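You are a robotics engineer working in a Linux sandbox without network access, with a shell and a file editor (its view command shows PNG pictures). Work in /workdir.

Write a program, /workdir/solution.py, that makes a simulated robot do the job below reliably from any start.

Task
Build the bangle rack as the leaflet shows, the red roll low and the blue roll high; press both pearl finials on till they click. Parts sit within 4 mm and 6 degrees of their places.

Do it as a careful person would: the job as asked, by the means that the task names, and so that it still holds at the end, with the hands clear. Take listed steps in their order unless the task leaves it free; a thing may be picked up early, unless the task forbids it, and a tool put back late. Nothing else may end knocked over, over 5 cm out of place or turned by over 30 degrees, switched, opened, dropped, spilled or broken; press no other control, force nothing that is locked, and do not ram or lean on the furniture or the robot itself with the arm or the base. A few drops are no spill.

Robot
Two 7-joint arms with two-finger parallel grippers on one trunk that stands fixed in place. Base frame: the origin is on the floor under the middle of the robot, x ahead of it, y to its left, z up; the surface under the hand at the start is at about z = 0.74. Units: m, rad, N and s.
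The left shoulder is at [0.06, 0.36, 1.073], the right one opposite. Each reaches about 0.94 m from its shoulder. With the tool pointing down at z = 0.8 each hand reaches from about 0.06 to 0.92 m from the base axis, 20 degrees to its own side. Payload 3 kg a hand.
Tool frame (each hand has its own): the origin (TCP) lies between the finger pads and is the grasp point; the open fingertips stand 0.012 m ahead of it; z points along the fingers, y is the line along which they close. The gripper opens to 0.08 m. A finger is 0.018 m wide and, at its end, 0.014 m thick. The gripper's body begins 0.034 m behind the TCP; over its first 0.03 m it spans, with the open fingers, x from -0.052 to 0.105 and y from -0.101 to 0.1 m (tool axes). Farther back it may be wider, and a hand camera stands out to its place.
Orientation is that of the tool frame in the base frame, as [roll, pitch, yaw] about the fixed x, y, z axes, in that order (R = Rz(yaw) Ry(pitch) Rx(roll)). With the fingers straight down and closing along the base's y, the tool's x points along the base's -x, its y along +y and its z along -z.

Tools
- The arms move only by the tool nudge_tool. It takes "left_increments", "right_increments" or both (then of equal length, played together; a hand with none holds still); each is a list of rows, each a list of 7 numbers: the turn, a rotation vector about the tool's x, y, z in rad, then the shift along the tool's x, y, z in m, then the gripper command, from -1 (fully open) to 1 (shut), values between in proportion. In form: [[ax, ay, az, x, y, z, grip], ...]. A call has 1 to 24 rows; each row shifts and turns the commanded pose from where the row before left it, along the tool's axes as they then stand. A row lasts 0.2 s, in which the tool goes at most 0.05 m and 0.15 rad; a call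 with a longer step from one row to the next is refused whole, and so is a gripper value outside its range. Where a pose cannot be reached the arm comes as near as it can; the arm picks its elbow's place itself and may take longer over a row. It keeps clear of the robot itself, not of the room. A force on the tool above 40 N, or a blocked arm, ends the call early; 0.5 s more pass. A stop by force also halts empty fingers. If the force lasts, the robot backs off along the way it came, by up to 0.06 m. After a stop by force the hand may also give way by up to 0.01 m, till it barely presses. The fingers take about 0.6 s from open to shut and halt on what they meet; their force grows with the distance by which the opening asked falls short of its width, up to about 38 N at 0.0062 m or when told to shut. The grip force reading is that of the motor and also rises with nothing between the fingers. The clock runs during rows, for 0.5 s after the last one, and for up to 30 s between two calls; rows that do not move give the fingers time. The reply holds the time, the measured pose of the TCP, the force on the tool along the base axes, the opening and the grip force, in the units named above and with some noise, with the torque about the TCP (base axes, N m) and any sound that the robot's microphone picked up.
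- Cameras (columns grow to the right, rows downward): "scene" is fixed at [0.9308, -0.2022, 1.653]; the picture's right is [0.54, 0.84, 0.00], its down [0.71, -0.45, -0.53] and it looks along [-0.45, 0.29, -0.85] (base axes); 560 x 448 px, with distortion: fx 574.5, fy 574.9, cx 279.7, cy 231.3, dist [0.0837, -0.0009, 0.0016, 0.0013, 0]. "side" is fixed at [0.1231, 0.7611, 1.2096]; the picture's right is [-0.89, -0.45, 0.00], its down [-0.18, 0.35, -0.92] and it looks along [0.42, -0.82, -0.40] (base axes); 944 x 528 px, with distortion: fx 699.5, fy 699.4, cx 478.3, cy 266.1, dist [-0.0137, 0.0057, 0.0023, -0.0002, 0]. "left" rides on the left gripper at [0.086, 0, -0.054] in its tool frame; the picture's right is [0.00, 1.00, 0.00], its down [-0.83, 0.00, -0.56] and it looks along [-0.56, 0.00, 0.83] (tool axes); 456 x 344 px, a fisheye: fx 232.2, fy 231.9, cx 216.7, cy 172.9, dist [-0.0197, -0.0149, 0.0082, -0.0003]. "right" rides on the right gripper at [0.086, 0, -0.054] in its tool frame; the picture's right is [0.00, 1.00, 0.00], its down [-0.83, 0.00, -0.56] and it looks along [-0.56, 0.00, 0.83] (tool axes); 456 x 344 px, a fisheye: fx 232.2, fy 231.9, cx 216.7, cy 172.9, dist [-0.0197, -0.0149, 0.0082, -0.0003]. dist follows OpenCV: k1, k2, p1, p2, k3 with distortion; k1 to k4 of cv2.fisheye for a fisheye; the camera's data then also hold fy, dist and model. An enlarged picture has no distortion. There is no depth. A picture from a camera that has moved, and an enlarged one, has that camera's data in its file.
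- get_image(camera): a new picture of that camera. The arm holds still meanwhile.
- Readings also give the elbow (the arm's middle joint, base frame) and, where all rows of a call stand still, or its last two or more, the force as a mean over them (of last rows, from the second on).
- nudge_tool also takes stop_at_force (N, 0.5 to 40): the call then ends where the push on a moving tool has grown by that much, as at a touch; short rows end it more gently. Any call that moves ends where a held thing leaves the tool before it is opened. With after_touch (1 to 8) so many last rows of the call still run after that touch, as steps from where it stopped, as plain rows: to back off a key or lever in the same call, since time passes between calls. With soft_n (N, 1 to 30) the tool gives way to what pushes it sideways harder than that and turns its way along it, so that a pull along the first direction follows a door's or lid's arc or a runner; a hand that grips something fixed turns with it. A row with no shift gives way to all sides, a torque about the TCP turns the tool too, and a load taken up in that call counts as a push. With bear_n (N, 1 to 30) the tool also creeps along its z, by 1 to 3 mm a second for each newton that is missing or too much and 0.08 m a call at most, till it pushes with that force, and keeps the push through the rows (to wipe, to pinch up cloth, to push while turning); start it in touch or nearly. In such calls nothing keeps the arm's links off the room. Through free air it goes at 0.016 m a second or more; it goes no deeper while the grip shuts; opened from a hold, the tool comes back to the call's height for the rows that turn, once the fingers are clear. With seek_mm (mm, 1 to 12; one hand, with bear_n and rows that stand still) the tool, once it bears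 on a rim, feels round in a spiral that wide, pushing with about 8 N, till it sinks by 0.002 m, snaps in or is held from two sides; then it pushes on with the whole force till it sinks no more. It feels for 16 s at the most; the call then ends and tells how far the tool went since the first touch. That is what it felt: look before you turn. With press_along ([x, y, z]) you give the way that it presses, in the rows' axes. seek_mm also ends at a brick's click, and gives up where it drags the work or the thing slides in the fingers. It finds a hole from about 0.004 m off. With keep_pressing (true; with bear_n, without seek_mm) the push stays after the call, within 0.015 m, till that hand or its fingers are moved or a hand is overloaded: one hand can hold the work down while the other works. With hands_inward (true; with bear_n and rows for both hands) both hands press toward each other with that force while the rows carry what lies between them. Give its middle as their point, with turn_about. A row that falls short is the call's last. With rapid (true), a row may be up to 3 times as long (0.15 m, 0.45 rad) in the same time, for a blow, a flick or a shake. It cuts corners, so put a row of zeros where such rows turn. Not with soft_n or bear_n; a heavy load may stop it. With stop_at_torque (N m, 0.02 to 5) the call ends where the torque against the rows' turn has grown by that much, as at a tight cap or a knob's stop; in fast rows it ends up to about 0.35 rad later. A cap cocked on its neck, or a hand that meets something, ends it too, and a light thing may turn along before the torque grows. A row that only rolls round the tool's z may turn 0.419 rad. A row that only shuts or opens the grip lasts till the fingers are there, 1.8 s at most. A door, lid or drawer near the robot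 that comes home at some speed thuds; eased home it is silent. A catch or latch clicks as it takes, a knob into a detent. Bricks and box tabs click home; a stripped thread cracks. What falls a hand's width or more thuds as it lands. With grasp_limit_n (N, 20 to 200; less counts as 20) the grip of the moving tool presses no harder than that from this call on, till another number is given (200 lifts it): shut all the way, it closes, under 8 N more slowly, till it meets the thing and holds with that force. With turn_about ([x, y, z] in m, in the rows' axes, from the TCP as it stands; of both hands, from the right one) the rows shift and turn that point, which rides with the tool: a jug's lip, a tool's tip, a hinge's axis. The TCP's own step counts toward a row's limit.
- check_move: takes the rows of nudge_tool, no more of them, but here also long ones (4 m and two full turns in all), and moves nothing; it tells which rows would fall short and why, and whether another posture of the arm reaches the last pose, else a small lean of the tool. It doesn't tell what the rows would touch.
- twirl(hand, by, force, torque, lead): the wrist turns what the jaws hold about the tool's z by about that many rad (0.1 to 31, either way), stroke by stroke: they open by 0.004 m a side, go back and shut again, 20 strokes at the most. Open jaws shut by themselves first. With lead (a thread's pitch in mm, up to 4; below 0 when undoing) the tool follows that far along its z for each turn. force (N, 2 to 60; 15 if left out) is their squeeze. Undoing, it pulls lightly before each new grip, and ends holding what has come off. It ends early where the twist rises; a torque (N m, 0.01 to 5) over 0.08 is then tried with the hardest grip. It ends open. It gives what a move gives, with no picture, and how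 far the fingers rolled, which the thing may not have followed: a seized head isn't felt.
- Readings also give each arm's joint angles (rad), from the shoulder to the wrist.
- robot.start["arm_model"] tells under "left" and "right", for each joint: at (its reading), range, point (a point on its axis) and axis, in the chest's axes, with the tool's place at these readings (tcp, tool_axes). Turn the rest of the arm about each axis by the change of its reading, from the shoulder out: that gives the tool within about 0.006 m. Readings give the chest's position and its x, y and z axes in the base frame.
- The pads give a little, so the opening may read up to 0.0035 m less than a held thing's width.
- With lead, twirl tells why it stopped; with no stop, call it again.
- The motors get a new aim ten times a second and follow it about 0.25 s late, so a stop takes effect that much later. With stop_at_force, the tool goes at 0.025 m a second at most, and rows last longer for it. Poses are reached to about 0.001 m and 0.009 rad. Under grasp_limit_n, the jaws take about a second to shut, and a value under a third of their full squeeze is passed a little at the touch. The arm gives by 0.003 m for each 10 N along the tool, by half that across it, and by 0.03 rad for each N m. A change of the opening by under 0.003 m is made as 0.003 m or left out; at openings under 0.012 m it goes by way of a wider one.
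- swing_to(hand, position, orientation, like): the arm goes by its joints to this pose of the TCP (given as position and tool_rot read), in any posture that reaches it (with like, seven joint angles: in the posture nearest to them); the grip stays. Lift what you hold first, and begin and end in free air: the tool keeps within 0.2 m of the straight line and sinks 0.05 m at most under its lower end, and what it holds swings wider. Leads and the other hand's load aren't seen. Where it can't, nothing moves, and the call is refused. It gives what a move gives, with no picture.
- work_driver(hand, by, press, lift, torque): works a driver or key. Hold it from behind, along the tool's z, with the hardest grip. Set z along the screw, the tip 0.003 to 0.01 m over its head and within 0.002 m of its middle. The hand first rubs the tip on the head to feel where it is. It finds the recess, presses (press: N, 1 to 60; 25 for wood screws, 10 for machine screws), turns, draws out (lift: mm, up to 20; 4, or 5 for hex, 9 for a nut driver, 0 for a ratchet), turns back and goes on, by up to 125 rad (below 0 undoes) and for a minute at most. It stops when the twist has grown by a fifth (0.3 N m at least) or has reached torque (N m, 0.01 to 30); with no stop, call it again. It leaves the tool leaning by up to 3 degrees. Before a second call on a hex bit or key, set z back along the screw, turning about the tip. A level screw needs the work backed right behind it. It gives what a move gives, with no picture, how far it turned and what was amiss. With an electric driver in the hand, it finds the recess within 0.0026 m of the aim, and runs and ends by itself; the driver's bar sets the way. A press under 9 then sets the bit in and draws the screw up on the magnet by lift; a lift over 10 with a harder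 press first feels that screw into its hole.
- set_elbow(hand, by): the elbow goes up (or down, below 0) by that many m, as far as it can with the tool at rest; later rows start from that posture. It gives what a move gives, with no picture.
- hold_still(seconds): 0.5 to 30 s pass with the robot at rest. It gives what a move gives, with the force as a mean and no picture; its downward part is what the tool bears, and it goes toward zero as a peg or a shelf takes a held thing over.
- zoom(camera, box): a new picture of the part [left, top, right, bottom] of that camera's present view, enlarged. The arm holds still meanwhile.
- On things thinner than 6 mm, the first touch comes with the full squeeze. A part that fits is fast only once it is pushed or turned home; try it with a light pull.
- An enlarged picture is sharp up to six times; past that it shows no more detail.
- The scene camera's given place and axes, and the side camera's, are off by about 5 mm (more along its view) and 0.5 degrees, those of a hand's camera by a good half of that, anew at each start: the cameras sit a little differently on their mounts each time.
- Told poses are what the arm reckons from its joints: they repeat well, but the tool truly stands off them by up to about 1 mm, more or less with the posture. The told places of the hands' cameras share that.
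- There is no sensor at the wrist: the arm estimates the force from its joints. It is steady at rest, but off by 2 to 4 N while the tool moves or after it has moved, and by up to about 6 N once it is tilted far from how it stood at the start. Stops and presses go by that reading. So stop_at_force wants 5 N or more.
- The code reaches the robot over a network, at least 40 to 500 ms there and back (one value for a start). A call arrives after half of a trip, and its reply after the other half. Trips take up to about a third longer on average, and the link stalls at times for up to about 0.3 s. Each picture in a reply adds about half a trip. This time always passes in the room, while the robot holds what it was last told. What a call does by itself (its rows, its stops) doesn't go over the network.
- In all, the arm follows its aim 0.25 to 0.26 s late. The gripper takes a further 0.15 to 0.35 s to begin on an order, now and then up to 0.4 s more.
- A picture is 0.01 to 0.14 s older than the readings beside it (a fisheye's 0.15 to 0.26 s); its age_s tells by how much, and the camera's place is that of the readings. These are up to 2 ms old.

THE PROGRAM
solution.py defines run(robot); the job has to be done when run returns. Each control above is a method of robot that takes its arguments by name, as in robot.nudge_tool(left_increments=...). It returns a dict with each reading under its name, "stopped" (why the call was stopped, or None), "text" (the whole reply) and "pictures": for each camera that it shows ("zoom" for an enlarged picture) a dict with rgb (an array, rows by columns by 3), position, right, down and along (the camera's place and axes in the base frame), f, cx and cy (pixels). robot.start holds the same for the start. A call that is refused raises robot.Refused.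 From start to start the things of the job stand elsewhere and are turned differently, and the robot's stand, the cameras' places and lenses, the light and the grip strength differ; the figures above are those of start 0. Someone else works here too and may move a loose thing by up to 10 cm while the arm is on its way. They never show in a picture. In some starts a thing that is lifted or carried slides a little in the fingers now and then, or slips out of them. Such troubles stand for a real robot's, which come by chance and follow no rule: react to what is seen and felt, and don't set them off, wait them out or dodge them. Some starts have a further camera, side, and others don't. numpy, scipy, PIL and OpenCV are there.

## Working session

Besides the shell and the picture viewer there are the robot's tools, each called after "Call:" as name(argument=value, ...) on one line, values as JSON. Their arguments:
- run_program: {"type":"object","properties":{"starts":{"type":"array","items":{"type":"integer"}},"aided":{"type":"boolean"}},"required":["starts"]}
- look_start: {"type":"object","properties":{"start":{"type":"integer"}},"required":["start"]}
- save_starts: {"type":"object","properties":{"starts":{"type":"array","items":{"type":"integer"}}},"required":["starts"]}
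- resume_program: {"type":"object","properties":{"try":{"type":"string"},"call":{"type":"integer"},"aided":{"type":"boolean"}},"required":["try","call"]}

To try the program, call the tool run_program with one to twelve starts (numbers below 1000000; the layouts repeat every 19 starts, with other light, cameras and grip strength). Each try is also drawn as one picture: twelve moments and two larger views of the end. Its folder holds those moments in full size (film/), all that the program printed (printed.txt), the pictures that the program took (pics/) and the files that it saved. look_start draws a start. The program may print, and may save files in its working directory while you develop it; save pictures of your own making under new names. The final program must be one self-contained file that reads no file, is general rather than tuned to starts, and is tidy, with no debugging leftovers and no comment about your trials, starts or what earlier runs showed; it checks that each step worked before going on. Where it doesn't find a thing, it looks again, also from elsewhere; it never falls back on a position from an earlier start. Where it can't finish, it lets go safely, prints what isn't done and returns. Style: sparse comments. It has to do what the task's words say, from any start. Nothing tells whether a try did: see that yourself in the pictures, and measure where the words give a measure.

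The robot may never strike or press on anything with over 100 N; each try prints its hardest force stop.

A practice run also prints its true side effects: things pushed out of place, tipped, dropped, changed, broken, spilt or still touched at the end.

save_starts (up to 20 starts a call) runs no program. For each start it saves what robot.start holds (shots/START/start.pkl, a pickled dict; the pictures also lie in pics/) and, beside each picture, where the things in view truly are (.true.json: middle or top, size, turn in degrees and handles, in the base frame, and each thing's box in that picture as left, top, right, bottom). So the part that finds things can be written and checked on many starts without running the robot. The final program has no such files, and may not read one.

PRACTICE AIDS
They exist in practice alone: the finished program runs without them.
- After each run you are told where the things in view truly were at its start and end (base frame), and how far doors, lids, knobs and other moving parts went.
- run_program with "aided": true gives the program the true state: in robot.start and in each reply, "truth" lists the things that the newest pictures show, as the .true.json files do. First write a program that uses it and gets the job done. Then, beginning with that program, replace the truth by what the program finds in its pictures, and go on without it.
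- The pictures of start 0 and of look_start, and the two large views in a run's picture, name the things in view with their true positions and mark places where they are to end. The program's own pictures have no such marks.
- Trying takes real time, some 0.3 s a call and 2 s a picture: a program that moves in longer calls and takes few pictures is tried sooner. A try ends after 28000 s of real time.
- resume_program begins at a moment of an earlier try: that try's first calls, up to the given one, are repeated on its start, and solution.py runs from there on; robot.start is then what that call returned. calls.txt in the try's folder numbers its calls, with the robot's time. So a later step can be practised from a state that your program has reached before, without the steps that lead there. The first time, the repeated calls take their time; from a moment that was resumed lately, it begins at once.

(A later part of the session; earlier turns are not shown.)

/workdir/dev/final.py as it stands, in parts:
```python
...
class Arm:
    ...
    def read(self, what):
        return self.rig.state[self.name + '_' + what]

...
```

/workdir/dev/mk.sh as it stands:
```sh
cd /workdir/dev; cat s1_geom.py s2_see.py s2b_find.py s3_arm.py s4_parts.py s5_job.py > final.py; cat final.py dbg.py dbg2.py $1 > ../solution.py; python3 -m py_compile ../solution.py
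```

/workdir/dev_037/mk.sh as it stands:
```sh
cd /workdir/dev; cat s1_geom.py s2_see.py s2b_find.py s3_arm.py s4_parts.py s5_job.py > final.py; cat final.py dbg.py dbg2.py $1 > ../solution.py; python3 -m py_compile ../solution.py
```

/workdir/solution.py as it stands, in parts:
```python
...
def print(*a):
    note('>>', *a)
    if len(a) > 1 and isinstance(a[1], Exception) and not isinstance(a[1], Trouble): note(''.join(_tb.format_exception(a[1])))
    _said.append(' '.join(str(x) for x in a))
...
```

```bash
cd /workdir/runs; grep -E '>>|FORCED|take |sweep T|ELBOW|in_the_way|snap' 049_start2020/notes.txt | cut -c1-140; cd ../dev; sh mk.sh; cp final.py ../solution.py; awk 'length>120' final.py; python3 -m pyflakes final.py 2>&1 | head; sed -n 200,358p s1_geom.py
```

```text
#101 take left end left c0.22 hand [ 66.7 150.  103.8  -0.    0.   -0.2] w0.030 to [ 0. 75.] t0
#168 take right end right c0.80 hand [  12.7 -150.   104.2    3.1    0.    -0.2] w0.030 to [  0. -75.] t0
#214 take tie rail right c0.61 hand [-110.3  -12.6   16.5    1.6    0.     0. ] w0.020 to [0. 0.] t0
#260 take red roll left c1.18 hand [-71.1 199.6  14.   -1.5   0.    0. ] w0.050 to [-42.   0.] t35
>> trouble: FORCED DROP red roll f0.62 at [-48.  35. 139.]
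#295 take red roll left c0.83 hand [-52.1 123.2  66.9  -1.3  -0.   -0.8] w0.050 to [-42.   0.] t30
#345 take blue roll right c0.34 hand [  28.5 -276.4   14.8    1.3    0.    -0. ] w0.050 to [42.  0.] t0
>> trouble: FORCED DROP blue roll f0.85 at [ 43.   1. 188.]
#380 take blue roll right c2.73 hand [ 42.3 -53.5 138.4   1.6  -0.1   1.1] w0.050 to [42.  0.] t10
#420 take finial left c0.56 hand [-129.4  237.6   13.3    0.5    0.     0. ] w0.034 to [60. 75.] t0
>> trouble: FORCED DROP finial f0.53 at [ 60. 150. 123.]
#457 take finial left c6.23 hand [ 37.  363.4   5.9  -1.6  -0.   -0.2] w0.034 to [ 50. 390.] t78
#490 take finial left c6.29 hand [ 51.7 392.8   6.1  -1.7   0.   -0.2] w0.034 to [-30. 350.] t78
#532 take finial left c7.54 hand [-30.8 376.6   3.2  -1.5   0.    0.2] w0.034 to [-30. 350.] t120
#565 take finial left c7.41 hand [-27.9 349.4   5.9  -1.4   0.    0. ] w0.034 to [ 50. 390.] t120
#598 take finial left c8.20 hand [ 52.4 385.5   4.8  -1.6  -0.    0.6] w0.034 to [ 50. 390.] t78
#636 take finial left c0.95 hand [ 49.3 384.4   3.7  -1.6   0.    0.7] w0.034 to [ 50. 390.] t11
#668 take finial left c0.36 hand [ 52.2 391.5   1.3   0.5   0.    0. ] w0.034 to [60. 75.] t0
   #690 nudge_tool ['heard: snap']
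#703 take finial right c8.86 hand [-163.4 -254.4    5.9    0.3    0.     0. ] w0.034 to [ -30. -350.] t120
#734 take finial right c6.20 hand [ -30.6 -346.     5.3    1.6   -0.     0.4] w0.034 to [ -30. -350.] t78
#772 take finial right c1.19 hand [ -27.7 -345.4    4.4    1.5   -0.     0.6] w0.034 to [ -30. -350.] t21
#803 take finial right c0.47 hand [ -29.7 -353.7    1.3    2.6    0.     0. ] w0.034 to [ 60. -75.] t0
>> trouble: FORCED DROP finial f0.70 at [  60. -150.  192.]
#851 take finial right c9.76 hand [ 175.3 -109.9    6.2   -0.1   -0.    -0.1] w0.024 to [  50. -390.] t120
#883 take finial right c6.20 hand [  50.3 -391.3    5.8    1.6   -0.    -0.2] w0.034 to [  50. -390.] t78
#922 take finial right c8.04 hand [  44.  -411.5    6.     1.4    0.     0. ] w0.034 to [  50. -390.] t143
#955 take finial right c8.22 hand [  50.8 -390.     1.8    1.7    0.     0. ] w0.034 to [ -30. -350.] t143
#988 take finial right c9.49 hand [ -28.9 -348.8    4.4    1.6    0.     0.2] w0.034 to [ -30. -350.] t120
#1021 take finial right c8.20 hand [ -27.9 -347.6    4.1    1.5   -0.     0.4] w0.034 to [ -30. -350.] t78
#1054 take finial right c8.30 hand [ -36.8 -341.4    4.3    1.6   -0.     0.4] w0.034 to [  50. -390.] t78
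#1087 take finial right c9.39 hand [  50.9 -372.6    6.6    1.3    0.     0. ] w0.034 to [  50. -390.] t180
#1120 take finial right c9.51 hand [  50.5 -391.2    2.1    0.5    0.     0. ] w0.034 to [ -30. -350.] t180
>> trouble: the finial is not seen where it lay
#1149 take finial right c1.36 hand [ 116.8 -352.1    5.7    1.7    0.    -0.4] w0.034 to [  50. -390.] t21
#1182 take finial right c0.40 hand [  50.9 -387.6    1.3    2.6    0.     0. ] w0.034 to [ 60. -75.] t0
   #1204 nudge_tool ['heard: snap']
>> the rack is built
python3.13: No module named pyflakes
        for i in range(0, len(flat), 200):
            part = flat[i:i + 200]
            moved = Boxes(part @ self.frames, np.tile(self.halves, (len(part), 1)))
            out.append(moved.gaps(other, most).reshape(len(part), -1).min(1))
        return np.concatenate(out).reshape(np.shape(poses)[:-2])


class Shape:
    """A solid with points along its edges, for fitting to pictures."""
    roughness = 0.4 * MM

    def __init__(self, edges, boxes, step=3.0):
        self.boxes = boxes
        self.skin = boxes.skin()
        rows = []
        for a, b, n1, n2 in edges:
            a, b = np.array(a, float), np.array(b, float)
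            length = norm(b - a)
            if length < 4:
                continue
            spare = min(0.35, 2.0 / length)
            for t in np.linspace(spare, 1 - spare, max(2, int(length / step))):
                rows.append([(a + t * (b - a)) * MM, (b - a) / length, n1, n2])
        self.points, self.tangents, self.n1, self.n2 = np.array(rows, float).transpose(1, 0, 2)

    def outline(self, eye):
        return self.points, self.tangents

    def rim(self, count):
        """Points on the edges, their tangents and the sides that they show to."""
        i = np.linspace(0, len(self.points) - 1, count).astype(int)
        return self.points[i], self.tangents[i], unit(self.n1 + self.n2)[i]

    def visible(self, eye):
        v = unit(eye - self.points)
        f1, f2 = np.sum(v * self.n1, 1), np.sum(v * self.n2, 1)
        return (np.maximum(f1, f2) > 0.05) & ~self.boxes.hide(self.points, eye)


class Roll:
    """A thick cylinder on a thin axle, along x."""
    roughness = 0.9 * MM

    def __init__(self):
        half = ROLL_HALF / MM
        body = Boxes.of((-half, half, -15, 15, -6.2, 6.2))
        body = sum((body.at(pose(r=(k * PI / 4, 0, 0))) for k in range(4)), Boxes())
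        self.boxes, self.skin = body + Boxes.of((-91, 91, -5, 5, -5, 5)), body.skin()
        stub = np.linspace(ROLL_HALF + 3 * MM, AXLE_HALF - 2 * MM, 8)
        lines = [(x, RIBS_R) for x in np.linspace(-1, 1, 26) * (ROLL_HALF - 3 * MM)]
        lines += [(x, AXLE_R) for x in np.concatenate([stub, -stub])]
        self.lines = np.array([(x, r, s) for x, r in lines for s in (1, -1)])
        rims = (ROLL_HALF, RIBS_R, 32), (ROLL_HALF, AXLE_R, 20), (AXLE_HALF, AXLE_R, 20)
        self.rims = np.array([(s * x, r, a) for s in (1, -1) for x, r, n in rims for a in np.arange(n) * 2 * PI / n])
        self.points = self.outline(np.array([0, 0, 1.0]))[0][::3]

    def outline(self, eye):
        x, r, s = self.lines.T
        grazing = s * np.arccos(np.minimum(r / np.hypot(eye[1], eye[2]), 1))
        x, r, a = np.concatenate([np.stack([x, r, grazing], 1), self.rims]).T
        a = a + np.arctan2(eye[2], eye[1])
        tangents = np.stack([0 * a, -np.sin(a), np.cos(a)], 1)
        tangents[:len(s)] = 1, 0, 0
        return np.stack([x, r * np.cos(a), r * np.sin(a)], 1), tangents

    def rim(self, count):
        return np.zeros((3, 1, 3))

    def visible(self, eye):
        P = self.outline(eye)[0]
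        v = eye - P
        side, cap = np.sum(v[:, 1:] * P[:, 1:], 1) > -1e-9, v[:, 0] * P[:, 0] > 0
        thick, root = norm(P[:, 1:], axis=1) > 2 * AXLE_R, np.isclose(np.abs(P[:, 0]), ROLL_HALF)
        seen = np.where(root, np.where(thick, side != cap, side & cap), side | cap)
        t = (np.sign(P[:, 0]) * ROLL_HALF - P[:, 0]) / (v[:, 0] + 1e-12)
        behind = ~thick & (t > 1e-6) & (norm((P + t[:, None] * v)[:, 1:], axis=1) < ROLL_R + MM)
        return seen & ~behind & ~(thick & root & cap & (np.abs(np.cross(P, eye)[:, 0]) < 7 * MM * norm(eye[1:])))


class Pearl:
    """A ball; its flat and its hole face along -z."""
    roughness = 0.4 * MM

    def __init__(self):
        cube = Boxes.of((-9, 9, -3.8, 3.8, -7, 9))
        self.boxes = sum((cube.at(placed(0, 0, 0, k * PI / 4)) for k in range(4)), Boxes())
        self.points = np.concatenate([np.eye(3), -np.eye(3)]) * PEARL_R

    def outline(self, eye):
        d = norm(eye)
        u = unit(np.cross(eye, [0.61, 0.79, 0.03]))
        v = np.cross(eye / d, u)
        a = (np.arange(48) * PI / 24)[:, None]
        ring = np.cos(a) * u + np.sin(a) * v
        return eye * (PEARL_R / d) ** 2 + ring * PEARL_R * np.sqrt(1 - (PEARL_R / d) ** 2), np.cross(eye / d, ring)

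    def visible(self, eye):
        return self.outline(eye)[0][:, 2] > -PEARL_FLAT


def plate_edges(corners, half):
    """Edges of a plate in the x-z plane; corners run anticlockwise."""
    c = np.array(corners, float)
    d = unit(np.roll(c, -1, 0) - c)
    out = np.stack([d[:, 1], 0 * d[:, 0], -d[:, 0]], 1)
    edges = []
    for i, (a, b) in enumerate(zip(c, np.roll(c, -1, 0))):
        edges += [((a[0], s * half, a[1]), (b[0], s * half, b[1]), out[i], (0, s, 0)) for s in (1, -1)]
        if d[i - 1, 0] * d[i, 1] - d[i - 1, 1] * d[i, 0] > 0.9:
            edges.append(((a[0], -half, a[1]), (a[0], half, a[1]), out[i - 1], out[i]))
    return edges


def rim_edges(cx, cy, hx, hy, z):
    c = [(cx - hx, cy - hy, z), (cx + hx, cy - hy, z), (cx + hx, cy + hy, z), (cx - hx, cy + hy, z)]
    return [(c[i - 1], c[i], (0, 0, 1), (0, 0, 1)) for i in range(4)]


def notch(x, half, top, floor, bevel=2):
    return [(x + half + bevel, top), (x + half, top - np.sign(top - floor) * bevel), (x + half, floor),
            (x - half, floor), (x - half, top - np.sign(top - floor) * bevel), (x - half - bevel, top)]


PLINTH = Shape(rim_edges(0, 0, 70, 100, 22) + rim_edges(0, 75, 25.5, 4.5, 22) + rim_edges(0, -75, 25.5, 4.5, 22),
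               Boxes.of((-70, 70, -100, 100, 0, 22)))
BOARD = Shape(rim_edges(0, 0, 140, 280, 0), Boxes.of((-140, 140, -280, 280, -12, 0)), step=8)
END = Shape(plate_edges([(-23, 0), (23, 0), (25, 2), (25, 18), (70, 18), (70, 133)]
                        + notch(42, 5.6, 133, 118) + [(20, 133), (20, 113)]
                        + notch(0, 2.5, 113, 99) + [(-20, 113), (-20, 93)]
                        + notch(-42, 5.6, 93, 78) + [(-56, 93), (-60, 89), (-60, 18), (-25, 18), (-25, 2)], 4),
            Boxes.of((-25, 25, -4, 4, 0, 20), (-60, 70, -4, 4, 18, 78), (-60, -47.6, -4, 4, 76, 93),
                     (-36.4, 70, -4, 4, 76, 93), (-20, 70, -4, 4, 91, 99), (-20, -2.5, -4, 4, 97, 113),
                     (2.5, 70, -4, 4, 97, 113), (20, 70, -4, 4, 111, 118), (20, 36.4, -4, 4, 116, 133),
                     (47.6, 70, -4, 4, 116, 133), (57.5, 62.5, -2.5, 2.5, 131, 141)))
RAIL = Shape(plate_edges([(-95, 0)] + notch(-75, 4.5, 0, 14)[::-1] + notch(75, 4.5, 0, 14)[::-1]
                         + [(95, 0), (95, 28), (-95, 28)], 2),
             Boxes.of((-95, 95, -2, 2, 14, 28), (-70.5, 70.5, -2, 2, 0, 16), (-95, -79.5, -2, 2, 0, 16),
                      (79.5, 95, -2, 2, 0, 16)))
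ROLL, PEARL = Roll(), Pearl()
FIXTURES = Boxes.of(*[span for s in (1, -1) for span in (
    (5, 75, s * 154.5, s * 166.5, 0, 18), (5, 75, s * 133.5, s * 145.5, 0, 18),
    (-120.5, -112.5, s * 28, s * 52, 0, 12), (-107.5, -99.5, s * 28, s * 52, 0, 12),
    *[(x - 5, x + 5, s * (y - 3), s * (y + 3), 0, 7) for x in (-30, 70) for y in (222, 248)],
    *[(x - 3.5, x + 3.5, s * (y - 3.5), s * (y + 3.5), 0, 14)
      for x, y in ((-74.5, 85), (74.5, 85), (-55, 104.5), (55, 104.5))],
    (-97, -93, s * 148, s * 152, 0, 5))])
LEAFLET = Boxes.of((-4, 30, -220, 220, -5, 335)).at(pose(r=(0, 0.62, 0))) + Boxes.of((0, 200, -215, 215, 0, 4))
WALL_AND_SILL = Boxes.of((-900, 600, -900, -650, -60, 900), (-900, 10, -900, -572, 235, 290))
ROOM = Boxes.of((-600, 600, -900, 900, -60, TABLE / MM)) + WALL_AND_SILL


def gripper(width, camera=True):
    """The hand as boxes in the tool frame."""
    w = width / MM / 2
    fingers = [span for s in (1, -1) for span in
               ((-9, 9, s * w, s * (w + 14), -8, 12), (-10, 10, s * (w + 3), s * (w + 20), -16, -7),
                (-10.5, 10.5, s * (w + 6), s * (w + 27), -36, -15))]
    mount = [(66, 106, -20, 20, -85, -34), (20, 80, -10, 10, -112, -62)] if camera else []
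    return Boxes.of(*fingers, (-32, 32, -101, 101, -105, -34), (-53, -20, -24, 24, -90, -34),
```

```bash
cd /workdir/dev; cat s2_see.py s2b_find.py
```

```text
# ---------------------------------------------------------------- pictures

class Eye:
    """A camera: the error of its mount, and the board's pose in the base frame as it reckons it."""

    def __init__(self, name, picture):
        self.name = name
        self.first = picture
        self.mount = np.eye(4)
        self.board = np.eye(4)


def told_pose(picture):
    return frame([picture[k] for k in ('right', 'down', 'along')], picture['position'])


def lens(picture, c):
    """Pixels of points given in the camera's axes."""
    k = picture.get('dist')
    if k is not None and picture.get('model') == 'fisheye':
        r = np.hypot(c[..., 0], c[..., 1]) + 1e-12
        t = np.minimum(np.arctan2(r, c[..., 2]), 1.5)
        g = t * (1 + t ** 2 * (k[0] + t ** 2 * (k[1] + t ** 2 * (k[2] + t ** 2 * k[3])))) / r
        x, y = c[..., 0] * g, c[..., 1] * g
    else:
        z = np.maximum(c[..., 2], 1e-4)
        x, y = c[..., 0] / z, c[..., 1] / z
        if k is not None:
            r2 = np.minimum(x * x + y * y, 2.0)
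            g = 1 + r2 * (k[0] + r2 * (k[1] + r2 * k[4]))
            x, y = (x * g + 2 * k[2] * x * y + k[3] * (r2 + 2 * x * x),
                    y * g + k[2] * (r2 + 2 * y * y) + 2 * k[3] * x * y)
    return np.stack([picture['f'] * x + picture['cx'], picture.get('fy', picture['f']) * y + picture['cy']], -1)


class View:
    def __init__(self, eye, picture, hands=None, told=None):
        self.eye, self.picture = eye, picture
        self.hands = hands or Boxes()
        self.told = told_pose(picture) if told is None else told
        self.rgb = np.asarray(picture['rgb'])[..., :3].astype(np.float32)
        self.soft = cv2.GaussianBlur(self.rgb, (0, 0), 0.8)
        self.size = np.array(self.rgb.shape[1::-1])

    @property
    def camera(self):
        return inv(self.eye.board) @ self.told @ self.eye.mount

    @property
    def place(self):
        return self.camera[:3, 3]

    def project(self, X):
        return lens(self.picture, apply(inv(self.camera), X))

    def inside(self, q, margin=3):
        return (q >= margin).all(-1) & (q <= self.size - 1 - margin).all(-1)

    def clear(self, X, blockers):
        return self.inside(self.project(X)) & ~blockers.hide(X, self.place) & ~self.hands.hide(X, self.place, -2 * MM)

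    def scale(self, X):
        """Pixels per metre at X."""
        c = apply(inv(self.camera), X)
        return self.picture['f'] / (norm(c, axis=-1) if self.picture.get('model') == 'fisheye' else c[..., 2])

    def sample(self, q, image=None):
        q = q.astype(np.float32)
        return cv2.remap(self.soft if image is None else image, q[..., 0], q[..., 1], cv2.INTER_LINEAR,
                         borderMode=cv2.BORDER_REPLICATE)

    def plan(self, xs, ys, z):
        """The picture laid out on a level plane (rows along x), and where it holds something."""
        X = np.stack(np.broadcast_arrays(xs[:, None], ys[None], z), -1)
        q = self.project(X)
        return self.sample(q, self.rgb), self.inside(q, 1)


def edge_search(view, q, normal, reach):
    """Offsets from q along the normals to the strongest edge nearby, and which of them are clear."""
    s = np.arange(-np.ceil(reach) - 1, np.ceil(reach) + 1.01, 0.5)
    tangent = normal[:, ::-1] * [1, -1]
    line = q[:, None] + s[None, :, None] * normal[:, None]
    profile = sum(view.sample(line + k * tangent[:, None]) for k in (-2, -1, 0, 1, 2)) / 5
    slope = (profile[:, 2:] - profile[:, :-2]) / (profile.mean(1, keepdims=True) + 25)
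    grey = slope.mean(2, keepdims=True)
    g = norm(grey + 2 * (slope - grey), axis=2)
    s = s[1:-1]
    peak = (g[:, 1:-1] >= g[:, :-2]) & (g[:, 1:-1] >= g[:, 2:])
    worth = np.where(peak, np.sqrt(g[:, 1:-1]) * np.exp(-0.5 * (s[1:-1] / reach) ** 2), 0)
    k = worth.argmax(1) + 1
    i = np.arange(len(q))
    a, b, c = g[i, k - 1], g[i, k], g[i, k + 1]
    clear = peak[i, k - 1] & (b > 0.03)
    return s[k] + np.where(clear, 0.25 * (a - c) / np.minimum(a - 2 * b + c, -1e-6), 0), clear


class Fit:
    """Moves x till the shapes' edges lie on the pictures' edges.

    terms: (view, shape, between, blockers); between(x) is the shape's pose in the camera's axes.
    """

    def __init__(self, terms, sigma, reaches, start=None):
        sigma = np.array(sigma, float)
        x = np.zeros(len(sigma)) if start is None else np.array(start, float)
        for reach in reaches:
            found = [self.measure(term, x, reach) for term in terms]
            self.count = sum(f[0] for f in found)
            found = [f[1:] for f in found if len(f) > 1]
            if not found:
                self.x, self.share, self.spread = x, 0.0, sigma
                return
            soft = np.concatenate([np.maximum(reach * 0.3, 0.5 / f[5]) for f in found])
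            for _ in range(3):
                r = self.misses(found, x)
                J = np.stack([(self.misses(found, x + d) - r) / 1e-5 for d in np.eye(len(x)) * 1e-5], 1)
                w = 0.1 / (soft ** 2 + r ** 2)
                H = J.T @ (J * w[:, None]) + np.diag(sigma ** -2)
                x = x - np.linalg.solve(H, J.T @ (w * r) + x / sigma ** 2)
        self.x = x
        self.spread = np.sqrt(np.diag(inv(H)))
        self.rest = self.misses(found, x)
        spare = 0.4 * MM * (len({id(f[0]) for f in found}) > 1)
        near = np.concatenate([np.maximum(f[1].roughness + spare, 0.9 / f[5]) for f in found])
        self.share = np.sum(np.abs(self.rest) < near) / max(self.count, 1)

    @staticmethod
    def measure(term, x, reach):
        view, shape, between, blockers = term
        T = between(x)
        eye = inv(T)[:3, 3]
        P, tangents = shape.outline(eye)
        c = apply(T, P)
        q = lens(view.picture, c)
        along = lens(view.picture, apply(T, P + tangents * MM)) - q
        camera = view.camera
        scale = view.picture['f'] / np.maximum(c[:, 2], 0.01)
        seen = shape.visible(eye) & view.inside(q, 5) & (c[:, 2] > 0.02) & (norm(along, axis=1) > 0.15 * MM * scale)
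        i = np.flatnonzero(seen)
        world = apply(camera, c[i])
        i = i[~(blockers.hide(world, camera[:3, 3]) | view.hands.hide(world, camera[:3, 3], -1.5 * MM))]
        if len(i) < 3:
            return (len(i),)
        normal = unit(along[i])[:, ::-1] * [1, -1]
        offset, clear = edge_search(view, q[i], normal, max(1.5, reach * np.median(scale[i])))
        hit = q[i] + offset[:, None] * normal
        return len(i), view, shape, between, i[clear], (hit[clear], normal[clear]), scale[i][clear]

    @staticmethod
    def misses(found, x):
        out = []
        for view, shape, between, i, (hit, normal), scale in found:
            T = between(x)
            P = shape.outline(inv(T)[:3, 3])[0][i]
            out.append(np.sum((lens(view.picture, apply(T, P)) - hit) * normal, 1) / scale)
        return np.concatenate(out)


def reaches_from(first):
    steps = [first]
    while steps[-1] > 0.7 * MM:
        steps.append(steps[-1] * 0.65)
    return [first] + steps + steps[-1:]


def fit_group(views, things, about, sigma, reach, blockers, start=None):
    """One small motion about a frame that brings (shape, pose) things onto the pictures."""
    terms = [(v, shape, lambda x, C=inv(v.camera) @ about, B=inv(about) @ T: C @ pose6(x) @ B, blockers)
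             for v in views for shape, T in things]
    fit = Fit(terms, sigma, reaches_from(reach), start)
    fit.motion = about @ pose6(fit.x) @ inv(about)
    return fit


def fit_part(views, shape, guess, sigma, reach, blockers, pivot=(0, 0, 0), start=None):
    """The pose of one part near a guess; sigma is in the part's axes, turns are about the pivot."""
    fit = fit_group(views, [(shape, guess)], guess @ pose(pivot), sigma, reach, blockers, start)
    fit.pose = fit.motion @ guess
    return fit


def tints(rgb):
    log = np.log(rgb + 8)
    return np.stack([log[..., 0] - log[..., 2], log[..., 0] - log[..., 1]], -1).astype(np.float32)


def match_board(view, xs, ys, yaws):
    """Best (score, pose) of the board by its colours, among middles on the grid xs, ys."""
    step = xs[1] - xs[0]
    n = int(0.2 / step)
    pad = np.arange(-n, n + 1) * step
    wide = [np.concatenate([v[0] + pad[:n], v, v[-1] + pad[n + 1:]]) for v in (xs, ys)]
    plan, there = view.plan(wide[0], wide[1], 0.6 * PLINTH_TOP)
    image = np.clip(tints(plan), -0.5, 1.3)
    image[~there] = np.median(image[there], 0) if there.any() else 0
    best = (-1.0, np.eye(4))
    for yaw in yaws:
        u = pad[:, None] * np.cos(yaw) + pad[None] * np.sin(yaw)
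        v = -pad[:, None] * np.sin(yaw) + pad[None] * np.cos(yaw)
        model = np.zeros(u.shape + (2,), np.float32)
        model[np.abs(u) > 0.14] = 0.5, 0.18
        model[(np.abs(u) < 0.07) & (np.abs(v) < 0.1)] = 0.8, 0.5
        model[(np.abs(u + 0.11) < 0.004) & (np.abs(v) < 0.095)] = 0.2, 0.6
        mask = ((np.abs(u) < 0.155) & (np.abs(v) < 0.128)).astype(np.float32)
        score = np.nan_to_num(cv2.matchTemplate(image, model, cv2.TM_CCOEFF_NORMED, mask=mask), posinf=0, neginf=0)
        i, j = np.unravel_index(score.argmax(), score.shape)
        if score[i, j] > best[0]:
            best = (score[i, j], placed(xs[i], ys[j], 0, yaw))
    return best


# ---------------------------------------------------------------- finding things

def surface_at(p):
    x, y = np.abs(np.asarray(p)[..., 0]), np.abs(np.asarray(p)[..., 1])
    return np.where((x < 0.07) & (y < 0.1), PLINTH_TOP, np.where((x < 0.14) & (y < 0.28), 0.0, TABLE))[()]


def landing(eye, through, height):
    """Where a ray first passes that high over the plinth, an end's holder, the board or the table."""
    for z in (PLINTH_TOP, HOLDER_TOP, 0.0, TABLE):
        p = eye + (through - eye) * (z + height - eye[2]) / (through[2] - eye[2])
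        if surface_at(p) >= z or z == HOLDER_TOP and abs(p[0] - 0.04) < 0.035 and abs(abs(p[1]) - 0.15) < 0.015:
            return p


def pale_spots(view, blockers):
    """Places that may be finials, as (strength, point), the likeliest first."""
    xs, ys = np.arange(-0.31, 0.36, 0.002), np.arange(-0.62, 0.62, 0.002)
    plan, there = view.plan(xs, ys, 2 * MM)
    light = np.log(plan[..., 2] + 0.3 * plan[..., 1] + 15)
    soft = cv2.GaussianBlur(light, (0, 0), 1.0)
    round_about = [np.roll(soft, (round(7 * np.cos(a)), round(7 * np.sin(a))), (0, 1)) for a in np.arange(12) * PI / 6]
    round_about = np.sort(round_about, 0)
    strength = (cv2.GaussianBlur(light, (0, 0), 1.8) - (round_about[8] + round_about[10]) / 2) * there
    i, j = np.nonzero((strength == cv2.dilate(strength, np.ones((11, 11)))) & (strength > 0.03))
    points = np.reshape([landing(view.place, np.array([x, y, 2 * MM]), 8 * MM) for x, y in zip(xs[i], ys[j])], (-1, 3))
    free = view.clear(points, blockers) & (view.scale(points) > 330) & (blockers.distance(points) > 5 * MM)
    return sorted(zip(strength[i, j][free], points[free]), key=lambda spot: -spot[0])


def likely_spots(views, blockers):
    """The pale spots of all views, ranked by how well the views that see them agree."""
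    spots = [pale_spots(view, blockers) for view in views]
    ranked = []
    for _, p in [spot for found in spots for spot in found[:8]]:
        strengths = [max([s for s, q in found if norm(q - p) < 0.016], default=0) for view, found in zip(views, spots)
                     if view.clear(p[None], blockers)[0] and view.scale(p) > 330]
        ranked.append((sum(strengths) / (len(strengths) + 0.7), p))
    best = []
    for strength, p in sorted(ranked, key=lambda r: -r[0]):
        if strength > 0.055 and all(norm(p - q) > 0.02 for q in best):
            best.append(p)
    return best


def find_ball(view, near, reach, blockers):
    """The middle of a finial within reach of a point, or None."""
    ray = unit(near - view.place)
    u = unit(np.cross(ray, [0.61, 0.79, 0.03]))
    v = np.cross(ray, u)
    step = 0.4 * MM
    grid = np.arange(-reach - 11 * MM, reach + 11 * MM, step)
    q = view.project(near + grid[:, None, None] * u + grid[None, :, None] * v)
    patch = cv2.GaussianBlur(np.log(view.sample(q) + 15), (0, 0), 1.0)
    slope = (np.gradient(patch, axis=0) + 1j * np.gradient(patch, axis=1)) * view.inside(q)[..., None]
    size = np.sqrt((np.abs(slope) ** 2).mean(2)) + 0.008
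    k = np.arange(-27, 28) * step
    at = k[:, None] + 1j * k[None]
    ring = np.exp(-0.5 * ((np.abs(at) - PEARL_R) / (0.4 * MM)) ** 2)
    score = fftconvolve((slope ** 2).mean(2) / size ** 2, ring * np.exp(-2j * np.angle(at)), 'valid').real / ring.sum()
    sharp = score - cv2.GaussianBlur(score, (0, 0), 4.0)
    peaks = np.argwhere(sharp == cv2.dilate(sharp, np.ones((5, 5))))
    best = (1.0, None)
    for i, j in sorted(peaks, key=lambda peak: -sharp[tuple(peak)])[:4]:
        guess = frame([u, v, ray], near + grid[i + 27] * u + grid[j + 27] * v)
        fit = fit_part([view], PEARL, guess, [0.002, 0.002, 0.008, 1e-6, 1e-6, 1e-6], 0.8 * MM, blockers)
        in_range = abs(norm(fit.pose[:3, 3] - view.place) / norm(near - view.place) - 1) < 0.1
        if fit.share > 0.6 and fit.count > 15 and in_range and fit.share + score[i, j] > best[0]:
            best = fit.share + score[i, j], fit.pose[:3, 3]
    return best[1]


def meeting(sightings):
    """The point nearest to the rays of (view, middle) sightings, and how far they pass from it."""
    A, b = np.zeros((3, 3)), np.zeros(3)
    for view, middle in sightings:
        ray = unit(middle - view.place)
        weight = (np.eye(3) - 0.995 * np.outer(ray, ray)) / norm(middle - view.place) ** 2
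        A, b = A + weight, b + weight @ middle
    p = np.linalg.solve(A, b)
    return p, max(norm(np.cross(p - middle, unit(middle - view.place))) for view, middle in sightings)


def find_hole(sightings, blockers):
    """The way a finial's hole faces and how plainly it shows, as a dark spot or as a cut in the outline."""
    n = np.arange(4000) + 0.5
    z, a = 1 - n / 2000, n * PI * (3 - np.sqrt(5))
    ways = np.stack([np.sqrt(1 - z * z) * np.cos(a), np.sqrt(1 - z * z) * np.sin(a), z], 1)
    a, t = (np.arange(12) * PI / 6)[:, None], np.linspace(-4, 4, 9)[:, None]
    score = np.zeros(len(ways))
    for view, middle in sightings:
        eye, light = unit(view.place - middle), np.log(view.soft + 10)
        facing = (ways @ eye)[:, None, None]
        across = unit(np.cross(ways, eye))[:, None]
        out, ring = np.cross(eye, across), np.cos(a) * across + np.sin(a) * np.cross(ways[:, None], across)

        def at(offset):
            return view.sample(view.project(middle + offset * MM), light)

        inner, mid, outer = [at(ways[:, None] * depth + ring * radius).mean(2)
                             for depth, radius in ((6.3, 1), (6.3, 2.2), (7, 4.8))]
        dark = np.sort(outer, 1)[:, :6].mean(1) - (inner.mean(1) + 2 * mid.mean(1)) / 3
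        flat = 7 * np.sqrt(1 - facing ** 2) + np.abs(facing) * np.sqrt(5.4 ** 2 - t ** 2)
        cut, whole = [norm(at(across * t + out * (r + 0.4)) - at(across * t + out * (r - 0.4)), axis=2).mean(1)
                      for r in (flat, np.sqrt(81 - t ** 2))]
        face_on, side_on = [view.inside(view.project(X)) & ~blockers.hide(X, view.place, -2 * MM)
                            for X in (middle + ways * PEARL_FLAT, middle + out[:, 0] * PEARL_R)]
        score += face_on * np.clip(facing.ravel() * 5 - 1, 0, 1) * np.clip(dark / 0.25, -0.3, 2)
        score += side_on * np.clip(4 - 10 * np.abs(facing.ravel()), 0, 1) * np.clip(
            (cut - whole) / (np.median(whole) + 0.05), -1, 1)
    return ways[score.argmax()], score.max()


def find_leaflet(views, blockers):
    """The pose of the leaflet's lower edge, where pale paper begins on the wooden table."""
    xs, ys = np.arange(0.1, 0.4, 0.002), np.arange(-0.5, 0.5, 0.01)
    X = np.stack(np.broadcast_arrays(xs[:, None], ys[None], TABLE), -1)
    total, count = 0, 0
    for view in views:
        tint = np.clip(tints(view.plan(xs, ys, TABLE)[0])[..., 0], -0.1, 0.7)
        seen = view.clear(X.reshape(-1, 3), blockers).reshape(tint.shape)
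        step = cv2.blur(np.roll(tint, 3, 0) - np.roll(tint, -3, 0), (1, 3))
        seen &= np.roll(seen, 4, 0) & np.roll(seen, -4, 0)
        total, count = total + np.clip(step, -0.1, 0.25) * seen, count + seen
    step = total / (count + 0.3)
    best = (-1.0, None)
    for yaw in np.radians(np.arange(-30, 30.1, 1.0)):
        shift = np.round(-np.tan(yaw) * ys / 0.002).astype(int)
        sheared = np.take_along_axis(step, np.clip(np.arange(len(xs))[:, None] + shift, 0, len(xs) - 1), 0)
        score = uniform_filter1d(sheared, int(round(42 * np.cos(yaw))), 1, mode='constant')
        i, j = np.unravel_index(score.argmax(), score.shape)
        if score[i, j] > best[0]:
            best = score[i, j], placed(xs[i] - np.tan(yaw) * ys[j], ys[j], TABLE, yaw)
    return best


def coloured(rgb, colour):
    r, g, b = np.moveaxis(rgb + 4, -1, 0)
    if colour == 'red':
        return (r > 2.8 * g) & (r > 2.5 * b) & (r > 35)
    if colour == 'blue':
        return (b > 1.9 * r) & (b > 1.25 * g) & (b > 30)
    if colour == 'pink':
        return (r > 1.2 * g) & (r < 2.9 * g) & (b > 1.07 * g) & (r > b) & (r > 50)
    return (b < 0.82 * g) & (np.log(r / g) < 0.03 + 0.7 * np.log(g / b)) & (g > 40)


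def flattened(view, colour):
    """The view with the roll's ribs and shading painted over."""
    flat = copy.copy(view)
    mask = cv2.morphologyEx(coloured(view.soft, colour).astype(np.uint8), cv2.MORPH_CLOSE, np.ones((3, 3)))
    paint = (220, 0, 0) if colour == 'red' else (0, 30, 220)
    flat.soft = cv2.GaussianBlur(np.where(mask[..., None] > 0, np.float32(paint), view.rgb), (0, 0), 0.8)
    return flat


class Evidence:
    """A view laid out on the board's plane.

    image: 1 where it shows the colour, -1 where not and 0 where that tells nothing; lines: the edges' directions.
    """
    step = 0.002
    xs, ys = np.arange(-0.6, 0.6, step), np.arange(-0.9, 0.9, step)

    def __init__(self, view, colour, blockers, alike):
        self.eye = view.place
        plan, there = view.plan(self.xs, self.ys, 0.0)
        shows, hidden = coloured(plan, colour), self.shadow(blockers + view.hands) | ~there
        idle = np.where(shows, self.shadow(alike) | ~there, hidden)
        if colour == 'wood':
            idle |= shows & ~self.shadow(BOARD.boxes, -2)
        self.image = cv2.GaussianBlur(np.where(idle, 0, 2 * shows - 1).astype(np.float32), (0, 0), 1.2)
        light = cv2.GaussianBlur(np.log(plan + 15), (0, 0), 0.6)
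        slope = np.gradient(light, axis=1) + 1j * np.gradient(light, axis=0)
        lines = -(slope ** 2).mean(2) / ((np.abs(slope) ** 2).mean(2) + 0.025 ** 2) * ~hidden
        self.lines = cv2.GaussianBlur(np.dstack([lines.real, lines.imag]).astype(np.float32), (0, 0), 1.0)

    def cells(self, X):
        x, y, z = self.eye.tolist()
        stretch = z / self.step / np.maximum(z - X[..., 2], 0.01)
        return np.stack([(X[..., 1] - y) * stretch + float(y - self.ys[0]) / self.step,
                         (X[..., 0] - x) * stretch + float(x - self.xs[0]) / self.step], -1).astype(np.float32)

    def shadow(self, boxes, grow=1):
        mask = np.zeros((len(self.xs), len(self.ys)), np.uint8)
        for corners in boxes.corners():
            if corners[:, 2].min() < self.eye[2] - 0.01:
                cv2.fillConvexPoly(mask, cv2.convexHull(np.round(self.cells(corners)).astype(np.int32)), 1)
        return (cv2.dilate if grow > 0 else cv2.erode)(mask, np.ones((3, 3)), iterations=abs(grow)) > 0

    def at(self, X):
        return cv2.remap(self.image, self.cells(X), None, cv2.INTER_LINEAR)

    def along(self, X, tangents):
        """How well edges run along the tangents there."""
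        cells = self.cells(X)
        u, v = np.moveaxis(self.cells(X + MM * tangents) - cells, -1, 0)
        lines = cv2.remap(self.lines, cells, None, cv2.INTER_LINEAR)
        return (lines[..., 0] * (u * u - v * v) + lines[..., 1] * 2 * u * v) / (u * u + v * v + 0.05)

    def random_points(self, count, random):
        """Points on rays that show the colour, mostly low ones."""
        i, j = np.nonzero(self.image > 0.5)
        if len(i) < 30:
            return np.zeros((0, 3))
        k = random.integers(len(i), size=count)
        on_plane = np.stack([self.xs[i[k]], self.ys[j[k]], 0 * k], 1)
        return on_plane + (self.eye - on_plane) * (TABLE + 0.17 * random.random((count, 1)) ** 2) / self.eye[2]


def hunt(shape, twins, edges, evidence):
    """The poses in which the shape best covers the patches of its colour and their edges, however it lies."""
    random = np.random.default_rng(0)
    middle = shape.skin[0].mean(0)
    points, normals = np.float32([shape.skin[0] - middle, shape.skin[1]])
    rim, tangents, sides = np.float32(shape.rim(150)) - np.float32([middle, np.zeros(3), np.zeros(3)])[:, None]

    def scores(R, p, count, weight):
        turn, p = np.float32(R.transpose(0, 2, 1)), np.float32(p[:, None])
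        X, N = points[:count] @ turn + p, normals[:count] @ turn
        over = X[..., 2] - surface_at(X)
        total = -len(evidence) * (np.clip(-over / 0.005 - 0.3, 0, 2).mean(1) + np.clip(over.min(1) - 0.02, 0, 0.04))
        for seen in evidence:
            to_eye = seen.eye - p[:, 0]
            nearness = 0.09 / np.maximum((to_eye ** 2).sum(1), 0.03) * (p[:, 0, 2] < 0.17)
            facing = np.float32(unit(to_eye)[..., None])
            total += nearness * (seen.at(X) * np.maximum(N @ facing, 0)[..., 0]).mean(1)
            if weight:
                shown = (sides @ turn @ facing)[..., 0] > -0.2
                total += np.sqrt(nearness) * weight * (seen.along(rim @ turn + p, tangents @ turn) * shown).mean(1)
        return total

    def climb(R, p, spreads, *detail):
        for spread in spreads:
            steps = random.normal(size=(len(p), 24, 6)) * spread * (random.random((len(p), 24, 6)) < 0.5)
            steps[:, 0] = 0
            turns = Rotation.from_rotvec(0.3 * steps[..., 3:].reshape(-1, 3)).as_matrix()
            R, p = R[:, None] @ turns.reshape(-1, 24, 3, 3), p[:, None] + 0.015 * steps[..., :3]
            score = scores(R.reshape(-1, 3, 3), p.reshape(-1, 3), *detail).reshape(-1, 24)
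            i = np.argsort(-score.max(1))[:max(10, int(0.9 * len(p)))]
            R, p, score = R[i, score.argmax(1)[i]], p[i, score.argmax(1)[i]], score.max(1)[i]
        return R, p, score

    seeds = np.concatenate([seen.random_points(30000 // len(evidence), random) for seen in evidence])
    seeds = seeds[(np.abs(seeds[:, :2]) < (0.38, 0.62)).all(1)]
    if not len(seeds):
        return []
    seeds = seeds[np.argsort(-sum(seen.at(seeds[None])[0] for seen in evidence))[:15000]]
    angles = random.uniform(-PI, PI, (len(seeds), 3))
    angles[0::3, 0], angles[0::3, 1], angles[1::3, 0] = np.sign(angles[0::3, 0]) * PI / 2, 0, 0
    R = Rotation.from_euler('xyz', angles).as_matrix()
    p = seeds - 0.8 * np.einsum('nij,nj->ni', R, points[random.integers(len(points), size=len(seeds))])
    best = np.argsort(-scores(R, p, 100, 0))[:700]
    R, p, _ = climb(R[best], p[best], 0.87 ** np.arange(5), 100, 0)
    R, p, _ = climb(R, p, 0.55 * 0.93 ** np.arange(16), 150, edges)
    R, p = (R[:12, None] @ np.array(twins)[:, :3, :3]).reshape(-1, 3, 3), np.repeat(p[:12], len(twins), 0)
    R, p, score = climb(R, p, 0.55 * 0.91 ** np.arange(28), 300, edges)
    good = score > max(0.03, 0.7 * score[0])
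    return [frame(axes.T, place - axes @ middle) for axes, place in zip(R[good], p[good])]
```

```bash
cd /workdir; cmp solution.py dev/final.py && cp dev/final.py dev/final_050.py; mkdir -p dev_050; cp dev/s[1-5]*_*.py dev_050/; python3 - <<'E'
import ast,re
s=open('/workdir/solution.py').read(); t=ast.parse(s)
names=set()
for n in ast.walk(t):
    if isinstance(n,(ast.FunctionDef,ast.ClassDef)): names.add(n.name)
    if isinstance(n,ast.Name) and isinstance(n.ctx,ast.Store): names.add(n.id)
    if isinstance(n,ast.Attribute) and isinstance(n.ctx,ast.Store): names.add(n.attr)
    if isinstance(n,ast.arg): names.add(n.arg)
print([n for n in names if len(re.findall(r'\b'+re.escape(n)+r'\b',s))<2])
print(len(s.splitlines()), re.findall(r'open\(|pickle|truth|note\(',s))
E
```

```text
['__add__']
2406 []
```

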